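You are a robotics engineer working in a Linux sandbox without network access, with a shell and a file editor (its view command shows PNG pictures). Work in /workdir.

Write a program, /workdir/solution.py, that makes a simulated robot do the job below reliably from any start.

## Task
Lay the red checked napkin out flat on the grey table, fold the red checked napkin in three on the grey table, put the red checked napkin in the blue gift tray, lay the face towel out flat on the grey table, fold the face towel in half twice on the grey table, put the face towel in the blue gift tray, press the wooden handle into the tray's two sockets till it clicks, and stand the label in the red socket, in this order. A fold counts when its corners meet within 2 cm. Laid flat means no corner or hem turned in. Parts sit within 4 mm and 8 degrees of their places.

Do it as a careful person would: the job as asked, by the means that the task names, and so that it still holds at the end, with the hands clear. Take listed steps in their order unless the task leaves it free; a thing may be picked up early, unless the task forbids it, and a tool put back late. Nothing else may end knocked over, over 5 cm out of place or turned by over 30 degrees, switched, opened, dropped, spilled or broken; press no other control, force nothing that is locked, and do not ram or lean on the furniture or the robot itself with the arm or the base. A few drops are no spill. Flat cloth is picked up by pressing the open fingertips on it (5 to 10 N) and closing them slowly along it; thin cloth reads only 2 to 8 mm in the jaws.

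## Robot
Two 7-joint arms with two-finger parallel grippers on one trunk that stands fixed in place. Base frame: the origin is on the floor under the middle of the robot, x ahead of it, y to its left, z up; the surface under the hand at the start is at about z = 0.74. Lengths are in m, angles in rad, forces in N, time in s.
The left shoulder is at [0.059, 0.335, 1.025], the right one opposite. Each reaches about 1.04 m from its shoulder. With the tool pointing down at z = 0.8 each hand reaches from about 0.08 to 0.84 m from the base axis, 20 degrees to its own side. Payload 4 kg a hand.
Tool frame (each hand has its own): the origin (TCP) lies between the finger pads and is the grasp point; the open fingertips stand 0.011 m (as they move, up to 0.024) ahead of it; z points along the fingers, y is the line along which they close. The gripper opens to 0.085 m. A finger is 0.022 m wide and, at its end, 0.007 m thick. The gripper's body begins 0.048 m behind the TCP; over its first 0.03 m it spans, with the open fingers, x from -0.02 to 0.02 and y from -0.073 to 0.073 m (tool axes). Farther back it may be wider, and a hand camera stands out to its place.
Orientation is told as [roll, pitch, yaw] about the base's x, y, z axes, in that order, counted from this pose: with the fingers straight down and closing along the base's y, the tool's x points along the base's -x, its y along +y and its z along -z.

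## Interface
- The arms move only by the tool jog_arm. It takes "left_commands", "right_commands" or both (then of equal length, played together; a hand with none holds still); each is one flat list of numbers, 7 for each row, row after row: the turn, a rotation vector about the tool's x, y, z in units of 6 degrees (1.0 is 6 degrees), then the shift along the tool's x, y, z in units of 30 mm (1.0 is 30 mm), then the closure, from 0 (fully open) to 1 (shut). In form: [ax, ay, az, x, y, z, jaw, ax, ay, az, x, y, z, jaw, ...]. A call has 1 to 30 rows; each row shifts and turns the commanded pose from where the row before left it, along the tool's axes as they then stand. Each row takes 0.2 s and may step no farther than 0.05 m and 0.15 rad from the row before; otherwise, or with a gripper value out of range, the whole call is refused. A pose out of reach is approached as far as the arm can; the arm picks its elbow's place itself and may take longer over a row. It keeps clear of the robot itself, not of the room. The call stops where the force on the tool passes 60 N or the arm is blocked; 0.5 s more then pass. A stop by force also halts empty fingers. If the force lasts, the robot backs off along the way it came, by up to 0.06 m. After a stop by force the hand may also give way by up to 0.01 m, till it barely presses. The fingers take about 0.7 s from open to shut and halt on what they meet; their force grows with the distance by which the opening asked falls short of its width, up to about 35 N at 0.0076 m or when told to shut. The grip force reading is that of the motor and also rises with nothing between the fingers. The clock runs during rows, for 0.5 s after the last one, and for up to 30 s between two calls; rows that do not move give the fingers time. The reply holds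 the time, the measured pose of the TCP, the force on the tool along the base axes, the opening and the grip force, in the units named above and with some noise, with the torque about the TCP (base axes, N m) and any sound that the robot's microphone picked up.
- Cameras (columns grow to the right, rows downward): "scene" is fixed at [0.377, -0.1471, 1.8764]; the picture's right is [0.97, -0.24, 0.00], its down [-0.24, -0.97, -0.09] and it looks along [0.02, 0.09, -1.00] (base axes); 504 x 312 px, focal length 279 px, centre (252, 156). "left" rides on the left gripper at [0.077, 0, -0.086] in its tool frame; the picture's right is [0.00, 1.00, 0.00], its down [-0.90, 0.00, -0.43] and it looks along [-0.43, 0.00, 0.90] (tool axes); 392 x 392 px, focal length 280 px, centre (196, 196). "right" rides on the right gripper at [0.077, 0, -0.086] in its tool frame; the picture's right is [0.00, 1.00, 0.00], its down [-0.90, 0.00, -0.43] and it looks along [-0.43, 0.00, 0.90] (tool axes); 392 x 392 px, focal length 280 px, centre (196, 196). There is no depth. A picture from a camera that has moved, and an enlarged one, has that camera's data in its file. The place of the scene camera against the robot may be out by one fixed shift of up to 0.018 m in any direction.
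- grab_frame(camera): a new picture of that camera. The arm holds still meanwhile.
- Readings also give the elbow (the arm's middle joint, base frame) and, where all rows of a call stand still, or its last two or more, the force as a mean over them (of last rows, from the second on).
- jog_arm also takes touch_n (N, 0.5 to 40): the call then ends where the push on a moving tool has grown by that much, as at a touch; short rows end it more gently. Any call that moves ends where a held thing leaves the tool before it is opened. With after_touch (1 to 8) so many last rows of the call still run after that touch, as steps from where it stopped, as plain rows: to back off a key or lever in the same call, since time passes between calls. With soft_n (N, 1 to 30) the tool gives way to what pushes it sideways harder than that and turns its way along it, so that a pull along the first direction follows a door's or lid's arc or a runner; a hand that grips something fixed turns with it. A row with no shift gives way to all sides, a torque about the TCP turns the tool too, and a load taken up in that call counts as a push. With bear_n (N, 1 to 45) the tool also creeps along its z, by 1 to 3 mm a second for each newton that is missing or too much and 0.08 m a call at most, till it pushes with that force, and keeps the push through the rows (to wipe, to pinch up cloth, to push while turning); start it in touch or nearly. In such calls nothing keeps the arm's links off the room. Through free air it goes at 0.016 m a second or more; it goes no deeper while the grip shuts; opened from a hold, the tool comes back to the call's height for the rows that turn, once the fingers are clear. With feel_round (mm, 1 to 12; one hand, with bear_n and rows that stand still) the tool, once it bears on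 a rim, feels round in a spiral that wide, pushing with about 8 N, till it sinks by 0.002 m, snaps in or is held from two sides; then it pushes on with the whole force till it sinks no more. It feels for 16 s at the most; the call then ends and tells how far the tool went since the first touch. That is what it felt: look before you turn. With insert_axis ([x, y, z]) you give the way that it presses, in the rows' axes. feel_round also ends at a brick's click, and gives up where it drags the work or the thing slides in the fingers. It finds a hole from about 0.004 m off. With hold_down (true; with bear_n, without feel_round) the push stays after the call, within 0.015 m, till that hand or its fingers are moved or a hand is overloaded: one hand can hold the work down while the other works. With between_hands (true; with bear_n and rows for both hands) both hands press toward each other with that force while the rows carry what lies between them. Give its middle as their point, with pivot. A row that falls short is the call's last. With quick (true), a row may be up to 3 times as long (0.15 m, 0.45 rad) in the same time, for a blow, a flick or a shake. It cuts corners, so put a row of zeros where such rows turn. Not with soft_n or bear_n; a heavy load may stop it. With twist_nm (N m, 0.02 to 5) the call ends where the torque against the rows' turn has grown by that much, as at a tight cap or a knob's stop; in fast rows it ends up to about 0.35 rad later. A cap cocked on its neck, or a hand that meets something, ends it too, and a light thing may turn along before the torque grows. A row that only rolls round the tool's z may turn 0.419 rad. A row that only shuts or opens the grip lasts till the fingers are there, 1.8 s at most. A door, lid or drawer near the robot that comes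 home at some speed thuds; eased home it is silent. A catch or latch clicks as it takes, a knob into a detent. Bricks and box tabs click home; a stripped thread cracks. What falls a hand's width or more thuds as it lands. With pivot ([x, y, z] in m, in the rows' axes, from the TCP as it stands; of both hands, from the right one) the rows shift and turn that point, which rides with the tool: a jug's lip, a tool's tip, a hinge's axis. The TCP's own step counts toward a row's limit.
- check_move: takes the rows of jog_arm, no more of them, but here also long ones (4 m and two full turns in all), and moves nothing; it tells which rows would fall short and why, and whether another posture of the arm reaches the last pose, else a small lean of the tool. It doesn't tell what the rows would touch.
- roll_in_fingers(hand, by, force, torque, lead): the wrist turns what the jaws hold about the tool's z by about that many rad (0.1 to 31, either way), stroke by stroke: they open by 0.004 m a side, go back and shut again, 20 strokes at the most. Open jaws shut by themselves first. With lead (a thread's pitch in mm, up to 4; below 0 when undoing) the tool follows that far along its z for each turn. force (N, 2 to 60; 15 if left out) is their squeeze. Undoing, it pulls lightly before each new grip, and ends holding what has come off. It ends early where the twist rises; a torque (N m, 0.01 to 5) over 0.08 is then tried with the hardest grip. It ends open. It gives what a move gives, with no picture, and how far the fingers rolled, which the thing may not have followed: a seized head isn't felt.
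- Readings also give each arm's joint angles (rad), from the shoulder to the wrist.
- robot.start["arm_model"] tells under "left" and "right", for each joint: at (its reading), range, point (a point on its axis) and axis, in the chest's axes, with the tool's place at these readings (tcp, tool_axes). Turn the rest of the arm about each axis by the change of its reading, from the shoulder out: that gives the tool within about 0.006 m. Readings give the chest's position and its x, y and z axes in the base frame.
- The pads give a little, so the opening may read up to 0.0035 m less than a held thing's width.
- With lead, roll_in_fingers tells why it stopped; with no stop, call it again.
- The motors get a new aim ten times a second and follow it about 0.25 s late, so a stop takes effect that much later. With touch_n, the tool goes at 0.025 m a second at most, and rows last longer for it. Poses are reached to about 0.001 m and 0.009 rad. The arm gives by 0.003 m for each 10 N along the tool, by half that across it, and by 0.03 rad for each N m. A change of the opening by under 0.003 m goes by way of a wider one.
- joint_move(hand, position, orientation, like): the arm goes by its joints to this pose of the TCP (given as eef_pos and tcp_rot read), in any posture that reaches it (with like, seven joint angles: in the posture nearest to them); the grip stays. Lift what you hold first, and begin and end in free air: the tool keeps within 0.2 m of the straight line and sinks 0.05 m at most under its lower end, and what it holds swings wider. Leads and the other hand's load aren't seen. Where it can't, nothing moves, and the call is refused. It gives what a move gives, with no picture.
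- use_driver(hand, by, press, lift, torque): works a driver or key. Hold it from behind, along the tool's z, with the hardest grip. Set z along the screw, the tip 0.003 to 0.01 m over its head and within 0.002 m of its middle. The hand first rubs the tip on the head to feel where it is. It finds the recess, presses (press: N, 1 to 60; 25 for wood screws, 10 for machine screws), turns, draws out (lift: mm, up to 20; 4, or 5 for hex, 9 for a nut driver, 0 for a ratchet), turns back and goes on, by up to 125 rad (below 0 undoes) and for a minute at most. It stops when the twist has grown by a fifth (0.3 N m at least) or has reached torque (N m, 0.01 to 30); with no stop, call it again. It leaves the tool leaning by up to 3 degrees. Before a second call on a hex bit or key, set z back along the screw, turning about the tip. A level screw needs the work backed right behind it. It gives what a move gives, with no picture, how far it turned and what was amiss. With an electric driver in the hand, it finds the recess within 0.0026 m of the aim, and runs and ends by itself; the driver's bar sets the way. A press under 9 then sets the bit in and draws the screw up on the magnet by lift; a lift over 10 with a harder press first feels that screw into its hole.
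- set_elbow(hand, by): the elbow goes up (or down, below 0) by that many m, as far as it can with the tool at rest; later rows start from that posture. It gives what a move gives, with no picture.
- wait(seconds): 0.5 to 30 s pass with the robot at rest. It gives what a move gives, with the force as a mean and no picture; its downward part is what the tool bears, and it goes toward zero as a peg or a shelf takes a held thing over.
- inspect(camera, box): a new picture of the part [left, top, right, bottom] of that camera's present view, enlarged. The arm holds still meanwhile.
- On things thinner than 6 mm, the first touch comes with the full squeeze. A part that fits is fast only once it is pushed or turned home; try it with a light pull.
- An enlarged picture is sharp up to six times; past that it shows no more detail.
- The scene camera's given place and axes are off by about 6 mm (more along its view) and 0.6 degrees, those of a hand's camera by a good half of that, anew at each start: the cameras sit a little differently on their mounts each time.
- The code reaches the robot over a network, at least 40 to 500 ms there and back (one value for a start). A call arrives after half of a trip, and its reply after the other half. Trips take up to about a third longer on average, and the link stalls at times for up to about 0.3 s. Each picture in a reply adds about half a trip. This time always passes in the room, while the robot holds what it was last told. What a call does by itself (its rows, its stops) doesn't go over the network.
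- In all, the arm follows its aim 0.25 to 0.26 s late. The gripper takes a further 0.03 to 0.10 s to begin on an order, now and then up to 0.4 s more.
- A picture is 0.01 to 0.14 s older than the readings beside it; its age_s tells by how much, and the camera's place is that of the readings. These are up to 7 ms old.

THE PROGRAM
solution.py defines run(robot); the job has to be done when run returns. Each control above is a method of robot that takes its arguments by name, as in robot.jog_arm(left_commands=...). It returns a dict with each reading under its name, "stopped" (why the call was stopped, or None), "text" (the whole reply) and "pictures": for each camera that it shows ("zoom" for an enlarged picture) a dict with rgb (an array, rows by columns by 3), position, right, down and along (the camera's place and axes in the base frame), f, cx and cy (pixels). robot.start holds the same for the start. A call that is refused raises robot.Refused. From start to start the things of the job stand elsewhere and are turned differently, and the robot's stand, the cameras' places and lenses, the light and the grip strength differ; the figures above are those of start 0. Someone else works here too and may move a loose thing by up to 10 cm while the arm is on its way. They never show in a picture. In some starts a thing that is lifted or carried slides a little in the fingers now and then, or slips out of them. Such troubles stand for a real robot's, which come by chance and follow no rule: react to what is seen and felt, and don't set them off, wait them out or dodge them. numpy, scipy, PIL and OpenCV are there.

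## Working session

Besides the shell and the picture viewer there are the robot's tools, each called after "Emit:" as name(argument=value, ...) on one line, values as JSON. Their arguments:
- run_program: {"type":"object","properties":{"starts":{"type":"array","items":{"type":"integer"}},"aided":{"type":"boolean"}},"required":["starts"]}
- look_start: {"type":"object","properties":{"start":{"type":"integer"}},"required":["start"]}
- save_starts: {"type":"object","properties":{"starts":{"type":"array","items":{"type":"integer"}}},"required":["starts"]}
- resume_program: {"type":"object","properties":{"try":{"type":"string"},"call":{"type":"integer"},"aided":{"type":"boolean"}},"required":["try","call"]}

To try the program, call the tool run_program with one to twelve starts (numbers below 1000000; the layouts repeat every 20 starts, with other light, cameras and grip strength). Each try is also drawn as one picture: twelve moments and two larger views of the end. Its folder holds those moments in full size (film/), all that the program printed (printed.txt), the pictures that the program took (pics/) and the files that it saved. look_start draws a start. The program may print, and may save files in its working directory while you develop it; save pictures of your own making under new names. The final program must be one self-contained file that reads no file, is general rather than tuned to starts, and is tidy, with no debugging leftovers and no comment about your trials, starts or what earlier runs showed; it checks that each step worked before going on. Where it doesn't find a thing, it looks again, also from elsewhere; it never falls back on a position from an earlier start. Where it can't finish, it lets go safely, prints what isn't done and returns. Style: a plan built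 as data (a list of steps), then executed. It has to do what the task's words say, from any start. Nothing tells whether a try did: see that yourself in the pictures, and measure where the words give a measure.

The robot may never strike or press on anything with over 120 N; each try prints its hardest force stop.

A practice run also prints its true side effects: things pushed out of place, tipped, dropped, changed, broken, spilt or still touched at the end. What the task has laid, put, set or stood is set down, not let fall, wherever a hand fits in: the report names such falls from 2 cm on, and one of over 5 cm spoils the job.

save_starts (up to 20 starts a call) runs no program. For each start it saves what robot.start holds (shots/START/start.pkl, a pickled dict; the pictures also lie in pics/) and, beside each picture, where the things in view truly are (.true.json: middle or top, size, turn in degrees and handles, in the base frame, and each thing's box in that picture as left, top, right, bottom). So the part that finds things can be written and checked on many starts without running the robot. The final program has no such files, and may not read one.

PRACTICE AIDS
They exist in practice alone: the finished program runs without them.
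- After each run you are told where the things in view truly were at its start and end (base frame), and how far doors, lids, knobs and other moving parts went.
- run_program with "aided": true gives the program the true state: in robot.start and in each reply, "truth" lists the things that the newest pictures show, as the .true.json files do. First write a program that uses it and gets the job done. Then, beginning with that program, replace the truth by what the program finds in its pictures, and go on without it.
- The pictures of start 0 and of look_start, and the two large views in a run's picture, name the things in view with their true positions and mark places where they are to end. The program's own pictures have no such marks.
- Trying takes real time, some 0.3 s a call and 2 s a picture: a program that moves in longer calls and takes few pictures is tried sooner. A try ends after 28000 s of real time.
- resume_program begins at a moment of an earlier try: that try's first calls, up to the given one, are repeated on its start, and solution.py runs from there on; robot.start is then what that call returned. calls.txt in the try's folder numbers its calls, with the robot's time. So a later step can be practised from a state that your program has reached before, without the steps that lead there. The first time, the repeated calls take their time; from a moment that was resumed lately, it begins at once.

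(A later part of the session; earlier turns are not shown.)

```bash
cd /workdir; cat src/60_fitting.py src/70_plan.py src/90_dev.py
```

```text
# ------------------------------------------------------ the handle and the label

Part = namedtuple("Part", "name seat grip_z tips radius colour socket_colour depth forces")
Held = namedtuple("Held", "point axes")       # the middle between a part's tips and its axes, in the tool frame

HANDLE = Part("wooden handle", HANDLE_SEAT, 0.886, (-HANDLE_SPAN / 2, HANDLE_SPAN / 2), 0.006, is_dark_wood, is_wood, 0.03, (20, 30, 40))
LABEL = Part("label", LABEL_SEAT, 0.826, (0.0,), 0.0025, is_stick, is_red, 0.022, (4,))
FEELS = [np.zeros(2)] + [r * heading(QUARTER + k * np.pi + turn) for r in (0.0017, 0.0033) for turn in (0, 1.05, -1.05) for k in (0, 1)]
FOOT_Z = 0.745                                # of a part that stands in the holder
DOWN = np.array([0.0, 0.0, -1.0])


def shaft_in(view, tip, colour):
    """For the shaft that ends near this point: the normal of the plane through it and the camera, and the ray to its end."""
    red, yellow, _ = np.moveaxis(tones_of(view.rgb), -1, 0)
    mask = cv2.morphologyEx((colour(red, yellow) & (view.free > 0)).astype(np.uint8), cv2.MORPH_OPEN, np.ones((5, 5))) > 0
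    end, above = view.project([tip, tip - 0.02 * DOWN])
    scale, down = np.linalg.norm(end - above) / 0.02, unit(end - above)
    near = np.linalg.norm(np.moveaxis(np.indices(mask.shape)[::-1], 0, -1) - above, axis=-1) < 0.025 * scale
    pixels = np.argwhere(largest(mask, near))[:, ::-1]
    for _ in range(2):
        along, across = pixels @ down, pixels @ left_of(down)
        last = along.max(initial=0)
        shaft = (along < last - 0.009 * scale) & (along > last - 0.032 * scale)
        if shaft.sum() < 200 or np.std(across[shaft]) > 0.009 * scale:
            return None
        slope, offset = np.polyfit(along[shaft], across[shaft], 1)
        end, down = last * down + (offset + slope * last) * left_of(down), unit(down + slope * left_of(down))
    return unit(np.cross(view.ray(end), view.ray(end - 50 * down))), unit(view.ray(end))


class Fitting:
    """Takes one part out of the holder and sets it into the tray's sockets."""

    hand = "right"

    def __init__(self, things, part):
        self.things, self.worker, self.arms, self.part = things, things.worker, things.arms, part

    def move(self, path, **options):
        reply = self.arms.move({self.hand: path}, **options)
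        if self.arms.opening(self.hand) < 0.002:
            raise StepFailed("the %s slipped out of the fingers" % self.part.name)
        return reply

    def socket_near(self, place, yaw):
        """The middle of the socket's hole, seen from right above it."""
        worker, target = self.worker, np.r_[place, SOCKET_TOP]
        past_part = np.r_[0.045 * heading(yaw + QUARTER), 0.07] * self.arms.holding(self.hand)
        for height in (0.22, 0.26, 0.3):
            worker.go({self.hand: camera_at(target + past_part + [0, 0, height], target, yaw)}, worker.spare_fingers())
            m = Map(worker.close_up(self.hand, target, 0.025), SOCKET_TOP, *np.column_stack([target[:2] - 0.026, target[:2] + 0.026]))
            face = largest(opened(self.part.socket_colour(m.red, m.yellow) & m.seen, 0.001))
            if face.sum() > 100:
                hole = largest(opened(hull_of(face) & (m.light < np.percentile(m.light[face], 70) - 0.55), 0.001))
                log('socket', face.sum(), hole.sum(), m.place(np.argwhere(hole).mean(0)), m.place(np.argwhere(hull_of(face)).mean(0)), place)
                if 15 < hole.sum() < 170:
                    return m.place(np.argwhere(hole).mean(0))
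                target[:2] = m.place(np.argwhere(face).mean(0))
        raise StepFailed("the socket for the %s is not to be seen" % self.part.name)

    def sockets(self):
        """The places of the part's sockets, and the yaw in which it goes into them."""
        tray = self.things.find_tray()
        yaw = nearest_turn(tray.angle + QUARTER, -QUARTER, np.pi)
        if len(self.part.tips) == 1:
            return [self.socket_near(tray.at(RED_SOCKET), yaw)], yaw
        a, b = (self.socket_near(tray.at(0, across), 0.0) for across in self.part.tips)
        return [a, b], nearest_turn(bearing(a - b), yaw, np.pi)

    def take(self):
        """Grips the part in the holder with the tool upright and draws it straight up."""
        arms, hand = self.arms, self.hand
        for _ in range(3):
            holder = self.things.find_holder()
            p = pose(holder.at(self.part.seat), self.part.grip_z, nearest_turn(holder.angle, -QUARTER, np.pi))
            if self.worker.go({hand: [np.r_[p[:2], 1.02, p[3:]], shifted(p, dz=0.04)]}, {hand: 0.04}):
                arms.move({hand: p}, speed=0.025, touch_n=4)
                arms.hold({hand: np.r_[0.03, 0.02, 0.014, 0, 0, 0]}, 6); state(arms, 'gripped', [hand])
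                if arms.arrived(hand, p) and 0.002 < arms.opening(hand) < 0.009:
                    self.things.loaded = False
                    self.move(shifted(p, dz=0.035), speed=0.04); state(arms, 'lifted', [hand])
                    return self.move(shifted(p, dz=0.07))
            arms.hold({hand: 0.04})
            arms.move({hand: shifted(arms.aim[hand], dz=0.12)})
        raise StepFailed("the %s is not to be had from the holder" % self.part.name)

    def gauge(self):
        """Holds the part low over the bare table, where the other hand's camera measures how it sits in the fingers."""
        arms, hand, part, lane = self.arms, self.hand, self.part, self.worker.lane
        p = pose((0.44, lane + 0.03), part.grip_z + 0.025, -QUARTER)
        self.move([np.r_[p[:2], arms.aim[hand][2], p[3:]], p], speed=0.12)
        tool = arms.measured(hand)
        tips = tool[:3] + np.array([(x, 0, part.grip_z - FOOT_Z) for x in part.tips]) @ axes_of(tool).T
        sights = [[] for _ in tips]
        for x in (0.28, 0.6, 0.22, 0.54):
            eye = np.array([x, lane + 0.27, 1.0])
            arms.move({other(hand): camera_at(eye, tips.mean(0), 0.0)})
            for tip, found in zip(tips, sights):
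                view = self.worker.close_up(other(hand), tip - 0.012 * DOWN, 0.035)
                shaft = shaft_in(view, tip, part.colour)
                if shaft:
                    found.append((view.eye, *shaft))
            if all(len(found) > 1 and np.ptp([eye[0] for eye, _, _ in found]) > 0.2 for found in sights):
                break
        else:
            raise StepFailed("the %s is not to be seen in the fingers" % part.name)
        ends, ways = [], []
        for found in sights:
            eyes, normals, rays = np.moveaxis(found, 1, 0)
            planes = np.vstack([normals, 0.05 * np.cross(normals, rays)])
            through = np.vstack([eyes, eyes + [part.radius * unit(ray * [1, 1, 0]) for ray in rays]])
            ends.append((np.linalg.lstsq(planes, (planes * through).sum(1), rcond=None)[0] - tool[:3]) @ axes_of(tool))
            ways.append(np.linalg.svd(normals)[2][-1] @ axes_of(tool))
        point = np.mean(ends, axis=0)
        log('gauge', np.array(ends) * 1000, np.array(ways))
        if len(ends) == 2:
            along = unit(ends[1] - ends[0])
            down = unit(point - along * (point @ along))
        else:
            down = ways[0] * np.sign(ways[0][2])
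            along = unit(np.cross([0, 1, 0], down))
        return Held(point, np.column_stack([along, np.cross(down, along), down]))

    def depth(self, held):
        """How far the tips are below the sockets' tops."""
        tool = self.arms.measured(self.hand)
        return SOCKET_TOP - (tool[:3] + axes_of(tool) @ held.point)[2]

    def rise(self, held):
        self.move(shifted(self.arms.aim[self.hand], dz=self.depth(held) + 0.045), speed=0.06)

    def feel_in(self, held, middle, yaw):
        """Feels for the sockets with light touches round their place; tells whether the tips went in."""
        arms, hand = self.arms, self.hand
        axes = axes_of(pose(middle, 0, yaw)) @ held.axes.T
        p = pose_of(axes, np.r_[middle, SOCKET_TOP + 0.009] - axes @ held.point, yaw)
        self.rise(held)
        high = arms.aim[hand][2]
        self.move([np.r_[p[0], arms.aim[hand][1], high, p[3:]], np.r_[p[:2], high, p[3:]], p], speed=0.12)
        for offset in FEELS:
            for _ in range(2):
                self.move(arms.aim[hand] + np.clip(shifted(p, *offset) - arms.measured(hand), -0.015, 0.015))
            log('miss', (arms.measured(hand)[:3] + axes_of(arms.measured(hand)) @ held.point - [*middle, SOCKET_TOP]) * 1000, nearest_turn(arms.measured(hand)[3] - p[3], 0))
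            self.move(shifted(arms.aim[hand], dz=-0.016 - self.part.depth), speed=0.015, touch_n=3)
            log('depth', self.depth(held), arms.force(hand), [l for l in arms.reading["text"].split("\n") if 'heard' in l])
            if self.depth(held) > 0.006:
                return bool(arms.reading["stopped"])
        return False

    def press_home(self, held):
        """Presses harder and harder until it clicks, with a new grip each time to let the part settle; tells whether it is home."""
        arms, hand = self.arms, self.hand
        for count, force in enumerate(self.part.forces):
            if "snap" in arms.reading["text"]:
                break
            if count:
                arms.hold({hand: 0.016})
                arms.hold({hand: 0}, 3)
            arms.hold({hand: 0}, 8, bear_n=force)
            log('pressed', force, self.depth(held), arms.force(hand), [l for l in arms.reading["text"].split("\n") if 'heard' in l])
        return "snap" in arms.reading["text"] or self.depth(held) > self.part.depth - 0.005

    def is_seen_in(self, socket):
        """Whether a shaft of the part is seen to stand in this socket."""
        worker, target = self.worker, np.r_[socket, SOCKET_TOP]
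        outward = unit(socket - self.things.tray.middle)
        for turn in (0.6, -0.6, 1.2, -1.2):
            eye = target + np.r_[0.12 * heading(bearing(outward) + turn), 0.26]
            if eye[0] > 0.25 and worker.go({self.hand: camera_at(eye, target, -QUARTER)}, worker.spare_fingers()):
                view = worker.close_up(self.hand, target - 0.012 * DOWN, 0.035)
                shaft = shaft_in(view, target, self.part.colour)
                log('seen in', turn, shaft and (np.linalg.norm(np.cross(shaft[1], target - view.eye)), shaft[0][2]))
                if shaft and np.linalg.norm(np.cross(shaft[1], target - view.eye)) < 0.009 and abs(shaft[0][2]) < 0.14:
                    return True
        return False

    def fit(self):
        arms, hand = self.arms, self.hand
        for _ in range(4):
            sockets, yaw = self.sockets()
            if not arms.holding(hand):
                self.take()
            held = self.gauge()
            if self.feel_in(held, np.mean(sockets, axis=0), yaw):
                home = self.press_home(held)
                arms.hold({hand: 0.035})
                arms.move({hand: shifted(arms.aim[hand], dz=0.13)})
                if home and all(map(self.is_seen_in, sockets)):
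                    return
                break
            self.rise(held)
        raise StepFailed("the %s does not go home" % self.part.name)


# ------------------------------------------------------------------ the plan

# After a failure the job goes on `back` steps earlier; a `tidy` step is also taken when the job is given up.
Step = namedtuple("Step", "name action tries back tidy", defaults=(2, 0, False))


def plan_for(worker):
    things = Things(worker)
    napkin, towel = Folding(things, NAPKIN), Folding(things, TOWEL)
    return [
        Step("calibrate the left camera", lambda: worker.calibrate("left"), 3),
        Step("calibrate the right camera", lambda: worker.calibrate("right"), 3),
        Step("survey the table", things.survey),
        Step("slide the holder out of the way", lambda: things.holder_to(HOLDER_AWAY)),
        Step("lay the red checked napkin out flat", napkin.spread),
        Step("fold the red checked napkin in three", napkin.fold_in_three, 8, 1),
        Step("put the red checked napkin in the tray", napkin.strip_into_tray, 6, 2),
        Step("lay the face towel out flat", towel.spread),
        Step("fold the face towel in half", lambda: towel.fold_in_half(FIRST_FOLD), 8, 1),
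        Step("fold the face towel in half again", lambda: towel.fold_in_half(SECOND_FOLD), 8, 2),
        Step("put the face towel in the tray", towel.square_into_tray, 5, 3),
        Step("slide the holder within reach", lambda: things.holder_to(HOLDER_AT_HAND)),
        Step("press the wooden handle into the tray's sockets", Fitting(things, HANDLE).fit),
        Step("stand the label in the red socket", Fitting(things, LABEL).fit),
        Step("slide the holder back to its place", things.holder_back, tidy=True),
        Step("slide the mats back to their places", things.mats_back, tidy=True),
        Step("take the hands clear", worker.withdraw, tidy=True),
    ]


def attempt(worker, step):
    """Takes the step and tells whether it worked; if not, the hands end up empty and clear."""
    try:
        log('#step', round(worker.arms.reading['time']), step.name)
        step.action()
        return True
    except (StepFailed, worker.robot.Refused) as trouble:
        print("Could not %s: %s." % (step.name, trouble))
        log('#failed', trouble)
        worker.let_go()
        return False


def run(robot):
    worker = Worker(robot)
    plan, position, failures = plan_for(worker), 0, Counter()
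    plan = adjusted(worker, plan)
    while position < len(plan):
        step = plan[position]
        if attempt(worker, step):
            position += 1
            continue
        failures[step] += 1
        if failures[step] >= step.tries or worker.arms.reading["time"] > V['limit']:
            undone = [step] + [s for s in plan[position + 1:] if not (s.tidy and attempt(worker, s))]
            print("Not done: %s." % "; ".join(s.name for s in undone))
            return
        position -= step.back
    log('#end', worker.arms.reading['time'])

# ---- development helpers
import pickle, time
_T0 = time.time()
def log(*a):
    with open('log.txt', 'a') as f:
        print('%5.0f' % (time.time() - _T0), *[np.round(x, 4).tolist() if isinstance(x, (np.ndarray, float)) else x for x in a], file=f)
def state(A, tag='', hands=HANDS):
    r = A.reading
    for h in hands:
        e = A.measured(h) - A.aim[h]
        log(tag, h, 't', r['time'], 'p', np.round(A.measured(h), 3), 'err', np.round(e * 1000, 1), 'F', r[h + '_ft_force'], 'open', r[h + '_opening'], 'q', np.round(r[h + '_joint angles'], 1), (r['stopped'] or '')[:40], ' '.join(l[:200] for l in r['text'].split('\n') if 'out of reach' in l and l.startswith(h)))
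def truth(r, name):
    t = r.get('truth') or []
    if isinstance(t, dict): t = t['things']
    return [x for x in t if x['name'] == name]
def snap(A, cam, name=None, box=None):
    r = A.note(A.robot.grab_frame(camera=cam) if box is None else A.robot.inspect(camera=cam, box=box))
    p = r['pictures'][cam if box is None else 'zoom']
    if name: pickle.dump((p, {k: v for k, v in r.items() if k != 'pictures'}), open(name + '.pkl', 'wb'))
    return p
LAYOUTS={0: [0.485, 0.245, 1.071, 0.433, -0.154, 1.101], 1: [0.44, 0.134, 1.06, 0.422, -0.183, 1.065], 2: [0.439, 0.138, 1.091, 0.48, -0.256, 1.003], 3: [0.517, 0.169, 1.043, 0.438, -0.141, 1.051], 4: [0.485, 0.246, 1.078, 0.5, -0.212, 1.016], 5: [0.437, 0.143, 1.089, 0.508, -0.193, 1.023], 6: [0.439, 0.137, 1.061, 0.417, -0.194, 1.072], 7: [0.407, 0.213, 1.084, 0.509, -0.19, 1.044], 8: [0.486, 0.243, 1.037, 0.498, -0.218, 1.026], 9: [0.51, 0.185, 1.012, 0.409, -0.21, 1.083], 10: [0.43, 0.163, 1.068, 0.429, -0.166, 1.098], 11: [0.498, 0.218, 1.06, 0.481, -0.253, 1.054], 12: [0.499, 0.214, 0.995, 0.478, -0.259, 1.062], 13: [0.411, 0.207, 1.095, 0.478, -0.259, 1.012], 14: [0.482, 0.252, 0.995, 0.49, -0.236, 1.042], 15: [0.509, 0.19, 1.032, 0.477, -0.261, 1.008], 16: [0.483, 0.25, 1.05, 0.416, -0.195, 1.099], 17: [0.518, 0.164, 1.019, 0.42, -0.187, 1.096], 18: [0.505, 0.201, 1.028, 0.506, -0.198, 1.006], 19: [0.419, 0.189, 1.071, 0.429, -0.167, 1.071]}
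def which(robot):
    v=np.array(robot.start['left_eef_pos']+robot.start['right_eef_pos'])
    return min(LAYOUTS,key=lambda i:np.linalg.norm(v-LAYOUTS[i]))
_N = [0]
def keep_view(view, reading):
    _N[0] += 1
    import copy
    v = dict(view.__dict__); v['rgb'] = v['rgb'].astype(np.uint8)
    pickle.dump((v, {k: x for k, x in reading.items() if k != 'pictures'}), open('v%03d.pkl' % _N[0], 'wb'))
def load_view(f):
    v, r = pickle.load(open(f, 'rb')); o = View.__new__(View); o.__dict__.update(v); o.rgb = o.rgb.astype(np.float32); return o, r
def draw(o, extra=(), name=None):
    m = o.map; im = np.clip(m.rgb, 0, 255).astype(np.uint8).copy()
    c = lambda p: tuple(int(round(v)) for v in m.cell(p)[::-1])
    for p in o.ring[::4]: cv2.circle(im, c(p), 0, (0, 0, 0))
    for k in o.corners:
        col = (0, 160, 0) if k.squareness > 0.5 else (255, 0, 255)
        if k.squareness > 0.3:
            for r in k.runs: cv2.line(im, c(k.at), c(r[-1]), (0, 0, 255), 1)
        cv2.circle(im, c(k.at), 4, col, 1); cv2.putText(im, '%d' % (k.squareness * 100), c(k.at - k.inward * 0.014 + [0.004, -0.008]), 0, 0.4, col, 1)
    for p in extra: cv2.circle(im, c(p), 3, (0, 255, 255), -1)
    if name: cv2.imwrite('%s_%03d.png' % (name, _N[0]), im[..., ::-1])
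    return im

def cached_calibration(W):
    import os
    C = pickle.load(open('/workdir/calib.pkl', 'rb')) if os.path.exists('/workdir/calib.pkl') else {}
    for k, (p, e) in C.items():
        if np.allclose(p, W.robot.start['pictures']['scene']['position'], atol=2e-4):
            W.mount = dict(left=e[0], right=e[1]); log('cached', k); return
    for h in HANDS: W.calibrate(h)
def guarded(f):
    def run(robot):
        try: f(robot)
        except Exception:
            import traceback; t = traceback.format_exc(); log(t); print('CRASH', t.strip().split('\n')[-1][:100])
    return run
def variant():
    import fcntl, json
    with open('/workdir/queue.txt', 'r+') as f:
        fcntl.flock(f, fcntl.LOCK_EX); ls = f.read().strip().split('\n'); f.seek(0); f.truncate(); f.write('\n'.join(ls[1:] or ls))
    v = eval('dict(%s)' % ls[0]); log('variant', v); V.update(v); return v
def resumed(robot, k):
    log('keys', list(robot.start))
    s0 = pickle.load(open('/workdir/shots/%d/start.pkl' % (k % 20), 'rb'))
    for key in s0:
        if key not in robot.start: robot.start[key] = s0[key]
    W = Worker(robot); e = pickle.load(open('/workdir/calib.pkl', 'rb'))[k][1]; W.mount = dict(left=e[0], right=e[1])
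    W.blocks = {'t': Block((0.492, -0.415), 0, 0.37, 0.246, 0.797), 'h': Block((0.76, -0.11), QUARTER, 0.313, 0.05, 0.89)}
    return W

def true_corners(F,o=None,tag='true'):
    t=truth(F.arms.reading,F.cloth.name)
    if not t: return
    C=np.array(t[0]['corners']); out=[]
    if o is not None and o.area>0.8*F.cloth.side**2:
        for p in C:
            e=min(o.edges(),key=lambda e:np.linalg.norm(e.ends[0]-p[:2])); d=p[:2]-e.ends[0]
            out.append('(%.0f %.0f z%.0f)'%(d@e.way*1e3,d@e.inward*1e3,p[2]*1e3-740))
    elif o is not None and F.layers>1:
        e=[o.edge(w) for w in (AHEAD,-AHEAD,LEFT,-LEFT)]
        for p in C: out.append('(%s z%.0f)'%(' '.join('%.0f'%((p[:2]-k.middle)@k.inward*1e3) for k in e),p[2]*1e3-740))
    log(tag,*out,C.tolist(),'top',t[0]['top_z'])
def set_blocks(W,r):
    for t in r['truth']['things'] if isinstance(r['truth'],dict) else r['truth']:
        if t['name'] in ('trimmings holder','tray handle','label','gift tray','woven caddy'):
            W.blocks[t['name']]=Block(t['centre'],np.radians(t['yaw']),t['size'][0],t['size'][1],t['foot_top_z'][1])
def push_holder(W):
    A=W.arms
    H=truth(W.robot.start,'trimmings holder')[0]; c=np.array(H['centre'][:2]); a=np.radians(H['yaw'])+QUARTER
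    goal=np.array([0.765,-0.11])
    at=lambda c,a,back,z=0.747: fingertips_at(c-heading(a)*(0.031+back),z,a,-0.5,0,FULL_OPENING)
    W.go({'right':[at(c,a,0.02,0.98),at(c,a,0.02)]})
    goal[1]=c[1]+np.clip(goal[1]-c[1],-0.3*(goal[0]-c[0]),0.3*(goal[0]-c[0]))
    A.move({'right':[at(c,a,0),at(goal,0,0)]},speed=0.06,spin=0.2); state(A,'pushed',['right'])
    A.move({'right':[at(goal,0,0.03),at(goal,0,0.08,0.95)]})
    W.blocks['woven caddy']=Block((0.84,0.39),QUARTER,0.22,0.12,0.85); set_blocks(W,W.robot.start)
    W.blocks['trimmings holder']=Block(goal,QUARTER,0.313,0.05,0.765); W.blocks['tray handle']=Block(goal,QUARTER,0.313,0.014,0.892); W.blocks.pop('label')
def compare(T,name,b):
    ts=truth(T.arms.reading,name)
    if b is None or not ts: return log('cmp',name,b and b.middle,'no truth')
    t=min(ts,key=lambda t:np.linalg.norm(t['centre'][:2]-b.middle)); c=b.at(-0.0075) if name=='gift tray' else b.middle
    log('cmp',name,b.middle,round(np.degrees(b.angle),1),'err',np.round((c-t['centre'][:2])*1000,1),round(np.degrees(nearest_turn(b.angle-np.radians(t['yaw']),0,QUARTER)),1),round(b.length,3),round(b.width,3))
def oblique(F,xy,outward,hand,yaw,tag,r=0.05,z=0.75,d=0.22,h=0.2):
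    W=F.worker; t=np.r_[xy,z]
    W.go({hand:camera_at(t+np.r_[unit(outward)*d,h],t,yaw)},{hand:FULL_OPENING})
    W.close_up(hand,t,r); log('#'+tag,_N[0])
def record(F):
    o=F.outline; log('#top',_N[0])
    if not V.get('record'): return
    if F.parts==(2,2) and F.base==TABLE_Z:
        oblique(F,min(o.edge(-LEFT).ends,key=lambda p:p[0]),-LEFT-0.5*AHEAD,'right',-0.3,'stack',0.04)
    elif F.parts==(2,2):
        oblique(F,max(o.edge(-AHEAD).ends,key=lambda p:p[1]),-AHEAD+0.3*LEFT,'right',-1.57,'stack',0.04,0.76,d=0.15,h=0.22)
    elif F.parts==(3,1) and F.base==TABLE_Z:
        for s in (1,-1): oblique(F,o.edge(s*LEFT).middle,s*LEFT,'left' if s>0 else 'right',0.5*s,'end',0.06,d=0.22 if s>0 else 0.17,h=0.2)
    elif F.parts==(3,1):
        for s in (1,-1): oblique(F,o.edge(s*AHEAD).middle,s*AHEAD+0.3*LEFT,'right',-1.57,'end',0.06,0.75,d=0.1,h=0.26)
```

```bash
cd /workdir; cat src/10_core.py src/20_view.py src/25_calibrate.py
```

```text
import copy
import itertools
from collections import Counter, namedtuple

import cv2
import numpy as np
from scipy import ndimage, optimize
from scipy.spatial.transform import Rotation

HANDS = ("left", "right")
SIDE = {"left": 1.0, "right": -1.0}
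FULL_OPENING = 0.0853
QUARTER = np.pi / 2
GIVE = np.array([0.00015, 0.00015, 0.0003])   # m the arm yields for each newton


class StepFailed(Exception):
    """A step of the plan could not be brought to its end."""


# ------------------------------------------------------------------ geometry

def unit(v):
    v = np.asarray(v, float)
    return v / max(np.linalg.norm(v), 1e-12)


def heading(angle):
    return np.array([np.cos(angle), np.sin(angle)])


def bearing(v):
    return float(np.arctan2(v[1], v[0]))


def left_of(v):
    return np.array([-v[1], v[0]])


def nearest_turn(angle, to, period=2 * np.pi):
    """The angle plus the multiple of the period that lies nearest to `to`."""
    return to + (angle - to + period / 2) % period - period / 2


def pose(xy, z, yaw=0.0, pitch=0.0, roll=0.0):
    """A tool pose: position, then yaw (not wrapped, it tells the wrist's winding), pitch and roll."""
    return np.array([xy[0], xy[1], z, yaw, pitch, roll], float)


def axes_of(p):
    (cy, cp, cr), (sy, sp, sr) = np.cos(p[3:]), np.sin(p[3:])
    return np.array([[-cy * cp, cy * sp * sr - sy * cr, -cy * sp * cr - sy * sr],
                     [-sy * cp, sy * sp * sr + cy * cr, -sy * sp * cr + cy * sr],
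                     [sp, cp * sr, -cp * cr]])


def pose_of(axes, position, yaw):
    """The pose with these tool axes whose yaw lies nearest to the given one."""
    turn, pitch, roll = Rotation.from_matrix(axes * [-1, 1, -1]).as_euler("ZYX")
    return np.r_[position, nearest_turn(turn, yaw), pitch, roll]


def shifted(p, dx=0.0, dy=0.0, dz=0.0):
    return p + np.array([dx, dy, dz, 0, 0, 0])


def tip_reach(opening):
    """How far the fingertips stand ahead of the TCP at this opening."""
    return 0.024 - 0.013 * (opening / FULL_OPENING) ** 2.3


# -------------------------------------------------------------------- motion

def sampled(points, marks, times):
    return np.column_stack([np.interp(times, marks, column) for column in points.T])


def rows_for(track):
    """The rows of jog_arm that lead along these poses, each of which has the opening as a seventh number."""
    rows = []
    for before, p in zip(track, track[1:]):
        axes = axes_of(before[:6])
        turn = Rotation.from_matrix(axes.T @ axes_of(p[:6])).as_rotvec() / np.radians(6)
        rows.append([*turn, *(axes.T @ (p[:3] - before[:3]) / 0.03), np.clip(1 - p[6] / FULL_OPENING, 0, 1)])
    return np.array(rows)


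def row_sizes(track):
    """Each step of the track, as a share of the longest row allowed."""
    rows = rows_for(track)
    return np.maximum(np.linalg.norm(rows[:, :3], axis=1) / 1.4, np.linalg.norm(rows[:, 3:6], axis=1) / 1.6)


class Reach:
    """What one arm can reach, judged by where its wrist would be."""

    def __init__(self, start, hand):
        model = start["arm_model"][hand]
        points = np.array(model["point"] + [model["tcp"]]) @ np.array(start["chest axes"]) + start["chest position"]
        self.side = SIDE[hand]
        self.shoulder = points[1]
        self.upper, self.fore, self.hand = np.linalg.norm(np.diff(points[[1, 3, 5, 7]], axis=0), axis=1)

    def to_wrist(self, p):
        return p[:3] - self.hand * axes_of(p)[:, 2] - self.shoulder

    def shortfall(self, p):
        """Above zero where the elbow or the wrist would come too near the end of its range."""
        line = self.to_wrist(p)
        span = np.linalg.norm(line)
        dip = np.arccos(np.clip((span ** 2 + self.fore ** 2 - self.upper ** 2) / (2 * span * self.fore), -1, 1))
        slope = np.arcsin(line[2] / span) - dip
        forearm = np.r_[np.cos(slope) * unit(line[:2]), np.sin(slope)]
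        bend = np.arccos(np.clip(forearm @ axes_of(p)[:, 2], -1, 1))
        return max(span - (self.upper + self.fore - 0.02), 0.29 - span, 0.3 * (bend - 1.9))

    def can_wind(self, p):
        return 0.1 < self.side * (p[3] - bearing(self.to_wrist(p))) < 5.7

    def leaned(self, p):
        """The pose, with the tool leaned as far as it takes to bring it within reach."""
        p = p.copy()
        for _ in range(12):
            short = self.shortfall(p)
            if short <= 1e-4:
                break
            slope = np.array([self.shortfall(p + 1e-3 * np.eye(6)[k]) - short for k in (4, 5)]) / 1e-3
            p[4:] -= unit(slope) * min(0.1, short / max(np.linalg.norm(slope), 1e-6))
        return p


class Arms:
    """Both arms, moved through way points given in the base frame."""

    def __init__(self, robot):
        self.robot = robot
        self.reading = robot.start
        self.aim = {h: np.zeros(6) for h in HANDS}
        self.aim = {h: self.measured(h) for h in HANDS}
        self.gap = {h: FULL_OPENING for h in HANDS}
        self.reach = {h: Reach(robot.start, h) for h in HANDS}

    def measured(self, hand):
        roll, pitch, yaw = self.reading[hand + "_tcp_rot"]
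        return np.r_[self.reading[hand + "_eef_pos"], nearest_turn(yaw, self.aim[hand][3]), pitch, roll]

    def opening(self, hand):
        return self.reading[hand + "_opening"]

    def holding(self, hand):
        return self.gap[hand] < 0.001 and self.opening(hand) > 0.0006

    def holders(self):
        return [h for h in HANDS if self.holding(h)]

    def force(self, hand):
        return np.array(self.reading[hand + "_ft_force"])

    def note(self, reply):
        if "left_eef_pos" in reply:
            self.reading = reply
        return reply

    def play(self, tracks, gaps=None, **options):
        """Runs one row for each pose of the tracks; gaps holds each hand's opening, or one for each row."""
        count = len(next(iter(tracks.values())))
        tracks = {h: np.column_stack([[self.aim[h], *track], np.r_[self.gap[h], np.broadcast_to((gaps or {}).get(h, self.gap[h]), count)]])
                  for h, track in tracks.items()}
        sizes = np.max([row_sizes(track) for track in tracks.values()], axis=0)
        marks = np.concatenate([k + np.linspace(0, 1, int(size) + 2)[1:] for k, size in enumerate(sizes)])
        tracks = {h: sampled(track, np.arange(count + 1), np.r_[0, marks]) for h, track in tracks.items()}
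        rows, count = {h: rows_for(track) for h, track in tracks.items()}, len(marks)
        for first in range(0, count, 30):
            last = min(first + 30, count)
            reply = self.note(self.robot.jog_arm(**{h + "_commands": rows[h][first:last].ravel().tolist() for h in rows}, **options))
            for hand, track in tracks.items():
                self.aim[hand], self.gap[hand] = track[last, :6], track[last, 6]
            if reply["stopped"] or "bear_n" in options or "out of reach" in reply["text"]:
                for hand in tracks:
                    self.aim[hand] = shifted(self.measured(hand), *(-GIVE * self.force(hand)))
            if reply["stopped"] or "out of reach" in reply["text"]:
                if 'as much as was asked' not in str(reply["stopped"]): log('STOP', str(reply["stopped"])[:70], [l[:260] for l in reply["text"].split("\n") if "out of reach" in l], {h: np.round(self.aim[h], 3).tolist() for h in tracks})
                break
        return reply

    def move(self, paths, gaps=None, speed=0.22, spin=0.7, **options):
        """Moves the hands together through their way points, leaning them where reach asks for it."""
        def durations(points):
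            legs = [np.maximum(np.linalg.norm(np.diff(p[:, :3], axis=0), axis=1) / speed,
                               np.linalg.norm(np.diff(p[:, 3:], axis=0), axis=1) / spin) for p in points.values()]
            return np.r_[0, np.cumsum(np.maximum(np.max(legs, axis=0), 1e-6))]

        points = {h: np.vstack([self.aim[h], np.atleast_2d(p)]) for h, p in paths.items()}
        marks = durations(points)
        points = {h: sampled(p, marks, np.union1d(marks, np.arange(0, marks[-1], 0.04 / speed))) for h, p in points.items()}
        points = {h: np.array([p[0]] + [self.reach[h].leaned(q) for q in p[1:]]) for h, p in points.items()}
        marks = durations(points)
        weights = np.ones(int(np.ceil(marks[-1] / 0.2 + 0.35)))
        if len(weights) > 2:
            weights = np.r_[weights[1:], 0.65, 0.25]
        times = np.cumsum(weights) / weights.sum() * marks[-1]
        return self.play({h: sampled(p, marks, times) for h, p in points.items()}, gaps, **options)

    def arrived(self, hand, p):
        return np.linalg.norm(self.aim[hand][:3] - p[:3]) < 0.005 and abs(self.aim[hand][3] - p[3]) < 0.06

    def is_contorted(self, hand):
        joints = self.reading[hand + "_joint angles"]
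        return joints[1] < -0.35 or abs(joints[2]) > 1.6 or abs(joints[4]) > 1.9

    def straighten(self, hand, p):
        """Brings the arm to this pose by its joints, in the posture that it had at the start."""
        try:
            self.note(self.robot.joint_move(hand=hand, position=p[:3].tolist(), orientation=p[:2:-1].tolist(),
                                            like=self.robot.start[hand + "_joint angles"]))
        except self.robot.Refused as e:
            log('REFUSED', str(e)[:300])
            return
        self.aim[hand] = p
        self.aim[hand] = self.measured(hand)
        state(self, 'straightened', [hand])

    def hold(self, gaps, rows=1, **options):
        """Rows that stand still and only work the fingers."""
        return self.play({h: [self.aim[h]] * rows for h in gaps}, gaps, **options)


# -------------------------------------------------------------------- vision

TABLE_Z = 0.74
TABLE_X, TABLE_Y = (0.28, 0.93), (-0.74, 0.54)
CELL = 0.001                                  # m for each cell of a map


def tones_of(rgb):
    """For each pixel how red it is against green, how yellow against blue, and how light, all as logarithms."""
    red, green, blue = np.moveaxis(np.log(cv2.GaussianBlur(rgb, (0, 0), 0.8) + 4), -1, 0)
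    return np.stack([red - green, green - blue, green], -1)


class View:
    """A picture with its camera."""

    def __init__(self, picture):
        self.rgb = np.asarray(picture["rgb"], np.float32)
        self.eye = np.array(picture["position"], float)
        self.axes = Rotation.from_matrix(np.column_stack([picture[k] for k in ("right", "down", "along")])).as_matrix()
        self.f = picture["f"]
        self.centre = np.array([picture["cx"], picture["cy"]]) - 0.5
        self.free = np.ones(self.rgb.shape[:2], np.uint8)

    def remounted(self, error):
        view = copy.copy(self)
        view.eye = self.eye + self.axes @ error[:3]
        view.axes = self.axes @ Rotation.from_rotvec(error[3:]).as_matrix()
        return view

    def blank_fingers(self, tool, opening):
        """Marks the pixels that the camera's own gripper covers."""
        for side in (1, -1):
            points = [(x, side * y, z) for x, z, ys in ((0.013, tip_reach(opening) + 0.001, (-0.002, 0.010)),
                                                        (-0.013, tip_reach(opening) + 0.001, (-0.002, 0.010)),
                                                        (0.016, -0.035, (-0.006, 0.035)), (0.022, -0.07, (-0.06, 0.05)),
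                                                        (-0.022, -0.07, (-0.06, 0.05)))
                      for y in opening / 2 + np.array(ys)]
            pixels = self.project(tool[:3] + np.array(points) @ axes_of(tool).T)
            cv2.fillConvexPoly(self.free, cv2.convexHull(np.clip(pixels, -5000, 5000).astype(np.int32)), 0)

    def project(self, points):
        local = (np.asarray(points, float) - self.eye) @ self.axes
        return self.centre + self.f * local[..., :2] / np.maximum(local[..., 2:], 1e-6)

    def ray(self, pixels):
        flat = (np.asarray(pixels, float) - self.centre) / self.f
        return np.concatenate([flat, np.ones(flat.shape[:-1] + (1,))], -1) @ self.axes.T

    def on_level(self, pixels, z):
        ray = self.ray(pixels)
        return (self.eye + ray * (z - self.eye[2]) / ray[..., 2:])[..., :2]


class Map:
    """A view laid out on a level plane: rows run along the base's x, columns along its y. Tones are told against the table's grey."""

    def __init__(self, view, z, xs=TABLE_X, ys=TABLE_Y):
        self.view, self.z = view, z
        self.origin = np.array([xs[0], ys[0]])
        x, y = np.meshgrid(np.arange(xs[0], xs[1], CELL), np.arange(ys[0], ys[1], CELL), indexing="ij")
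        pixels = view.project(np.stack([x, y, np.full_like(x, z)], -1)).astype(np.float32)
        self.seen = cv2.remap(view.free, pixels[..., 0], pixels[..., 1], cv2.INTER_NEAREST) > 0
        self.rgb = cv2.remap(view.rgb, pixels[..., 0], pixels[..., 1], cv2.INTER_LINEAR, borderMode=cv2.BORDER_REPLICATE)
        tones = tones_of(self.rgb)
        x, y = (e + (v - e) * (view.eye[2] - TABLE_Z) / (view.eye[2] - z) for v, e in zip((x, y), view.eye))
        self.over_table = self.seen & (x > TABLE_X[0]) & (x < TABLE_X[1]) & (y > TABLE_Y[0]) & (y < TABLE_Y[1])
        grey = commonest(tones[self.over_table & (tones[..., 2] > 4.2) & (np.abs(tones[..., :2]).max(-1) < 0.25)])
        self.red, self.yellow, self.light = np.moveaxis(tones - grey, -1, 0)

    def place(self, cells):
        return self.origin + CELL * np.asarray(cells, float)

    def cell(self, xy):
        return (np.asarray(xy, float) - self.origin) / CELL


def commonest(tones):
    """The most frequent colour among these, with its median brightness."""
    tones = tones[::7]
    if len(tones) < 20:
        return np.array([0.0, 0.0, 5.0])
    middle = np.median(tones, axis=0)
    for reach in (0.08, 0.05, 0.03, 0.03):
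        near = np.linalg.norm(tones[:, :2] - middle[:2], axis=1) < reach
        if near.any():
            middle = np.median(tones[near], axis=0)
    return middle


# -------------------------------------------------------- camera calibration

def landmarks(view):
    large = cv2.resize(view.rgb, None, fx=2, fy=2, interpolation=cv2.INTER_CUBIC).clip(0, 255).astype(np.uint8)
    mask = cv2.resize(cv2.erode(view.free, np.ones((13, 13), np.uint8)), large.shape[1::-1], interpolation=cv2.INTER_NEAREST)
    finder = cv2.SIFT_create(900, contrastThreshold=0.02, edgeThreshold=5, enable_precise_upscale=True)
    keys, marks = finder.detectAndCompute(cv2.cvtColor(large, cv2.COLOR_RGB2GRAY), mask)
    if len(keys) < 2:
        return np.zeros((0, 2)), np.zeros((0, 128), np.float32)
    return (np.array([k.pt for k in keys]) - 0.5) / 2, marks


def triangulated(eyes, rays, weights):
    """For each bundle of rays, the point nearest to them all, and how far each ray passes it by."""
    rays = rays / np.linalg.norm(rays, axis=-1, keepdims=True)
    across = np.eye(3) - rays[..., :, None] * rays[..., None, :]
    weighted = across * weights[..., None, None]
    points = np.linalg.solve(weighted.sum(-3) + 1e-9 * np.eye(3), (weighted @ eyes[..., None]).sum(-3))
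    return points[..., 0], (across @ (points[..., None, :, :] - eyes[..., None]))[..., 0]


def tracks_through(views, found, slack):
    """Pixels of the landmarks that show in three views or more, NaN where a view lacks them."""
    tracks = []
    for a, (pixels_a, marks_a) in enumerate(found):
        track = np.full((len(pixels_a), len(views), 2), np.nan)
        track[:, a] = pixels_a
        for b, (pixels_b, marks_b) in enumerate(found):
            if a == b or not len(pixels_a) or not len(pixels_b):
                continue
            rays = views[a].ray(pixels_a)
            low, high = (views[b].project(views[a].eye + rays * (z - views[a].eye[2]) / rays[:, 2:])[:, None]
                         for z in (TABLE_Z, TABLE_Z + 0.07))
            share = np.clip(((pixels_b - low) * (high - low)).sum(-1) / (((high - low) ** 2).sum(-1) + 1e-9), 0, 1)
            unlike = np.sqrt(np.abs((marks_a ** 2).sum(1)[:, None] + (marks_b ** 2).sum(1) - 2 * marks_a @ marks_b.T))
            unlike[np.linalg.norm(pixels_b - low - share[..., None] * (high - low), axis=-1) > slack] = 1e4
            best = unlike.argmin(1)
            rivals = np.where(np.linalg.norm(pixels_b - pixels_b[best, None], axis=-1) > 2, unlike, 1e4).min(1)
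            sure = unlike.min(1) < np.minimum(240, 0.75 * rivals)
            track[sure, b] = pixels_b[best[sure]]
        tracks.append(track[np.isfinite(track[..., 0]).sum(1) >= 3])
    return np.concatenate(tracks)


def mount_error(views):
    """How a hand's camera sits on its mount (shift, then turn, in its own axes), or None if the views don't tell."""
    found = [landmarks(v) for v in views]
    error = np.zeros(6)
    for slack, scales in ((18, (0.006, 0.003, 0.0015, 0.0008)), (2.5, (0.0008, 0.0005, 0.0004, 0.0004))):
        tracks = tracks_through([v.remounted(error) for v in views], found, slack)
        if len(tracks) < 40:
            return None
        seen = np.isfinite(tracks[..., 0]) * 1.0
        weights = seen

        def misses(error):
            moved = [v.remounted(error) for v in views]
            rays = np.stack([v.ray(np.nan_to_num(tracks[:, k])) for k, v in enumerate(moved)], 1)
            return triangulated(np.array([v.eye for v in moved]), rays, weights)[1]

        for scale in np.repeat(scales, 2):
            weights = seen / (1 + (misses(error) ** 2).sum(-1) / scale ** 2) ** 2
            error = optimize.least_squares(lambda e: np.r_[(misses(e) * np.sqrt(weights)[..., None]).ravel(), 0.1 * e],
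                                           error, x_scale=0.003, max_nfev=3).x
    log('calib', len(tracks), ((weights > 0.3).sum(1) >= 3).sum(), error * 1000)
    return error if ((weights > 0.3).sum(1) >= 3).sum() >= 30 else None
```

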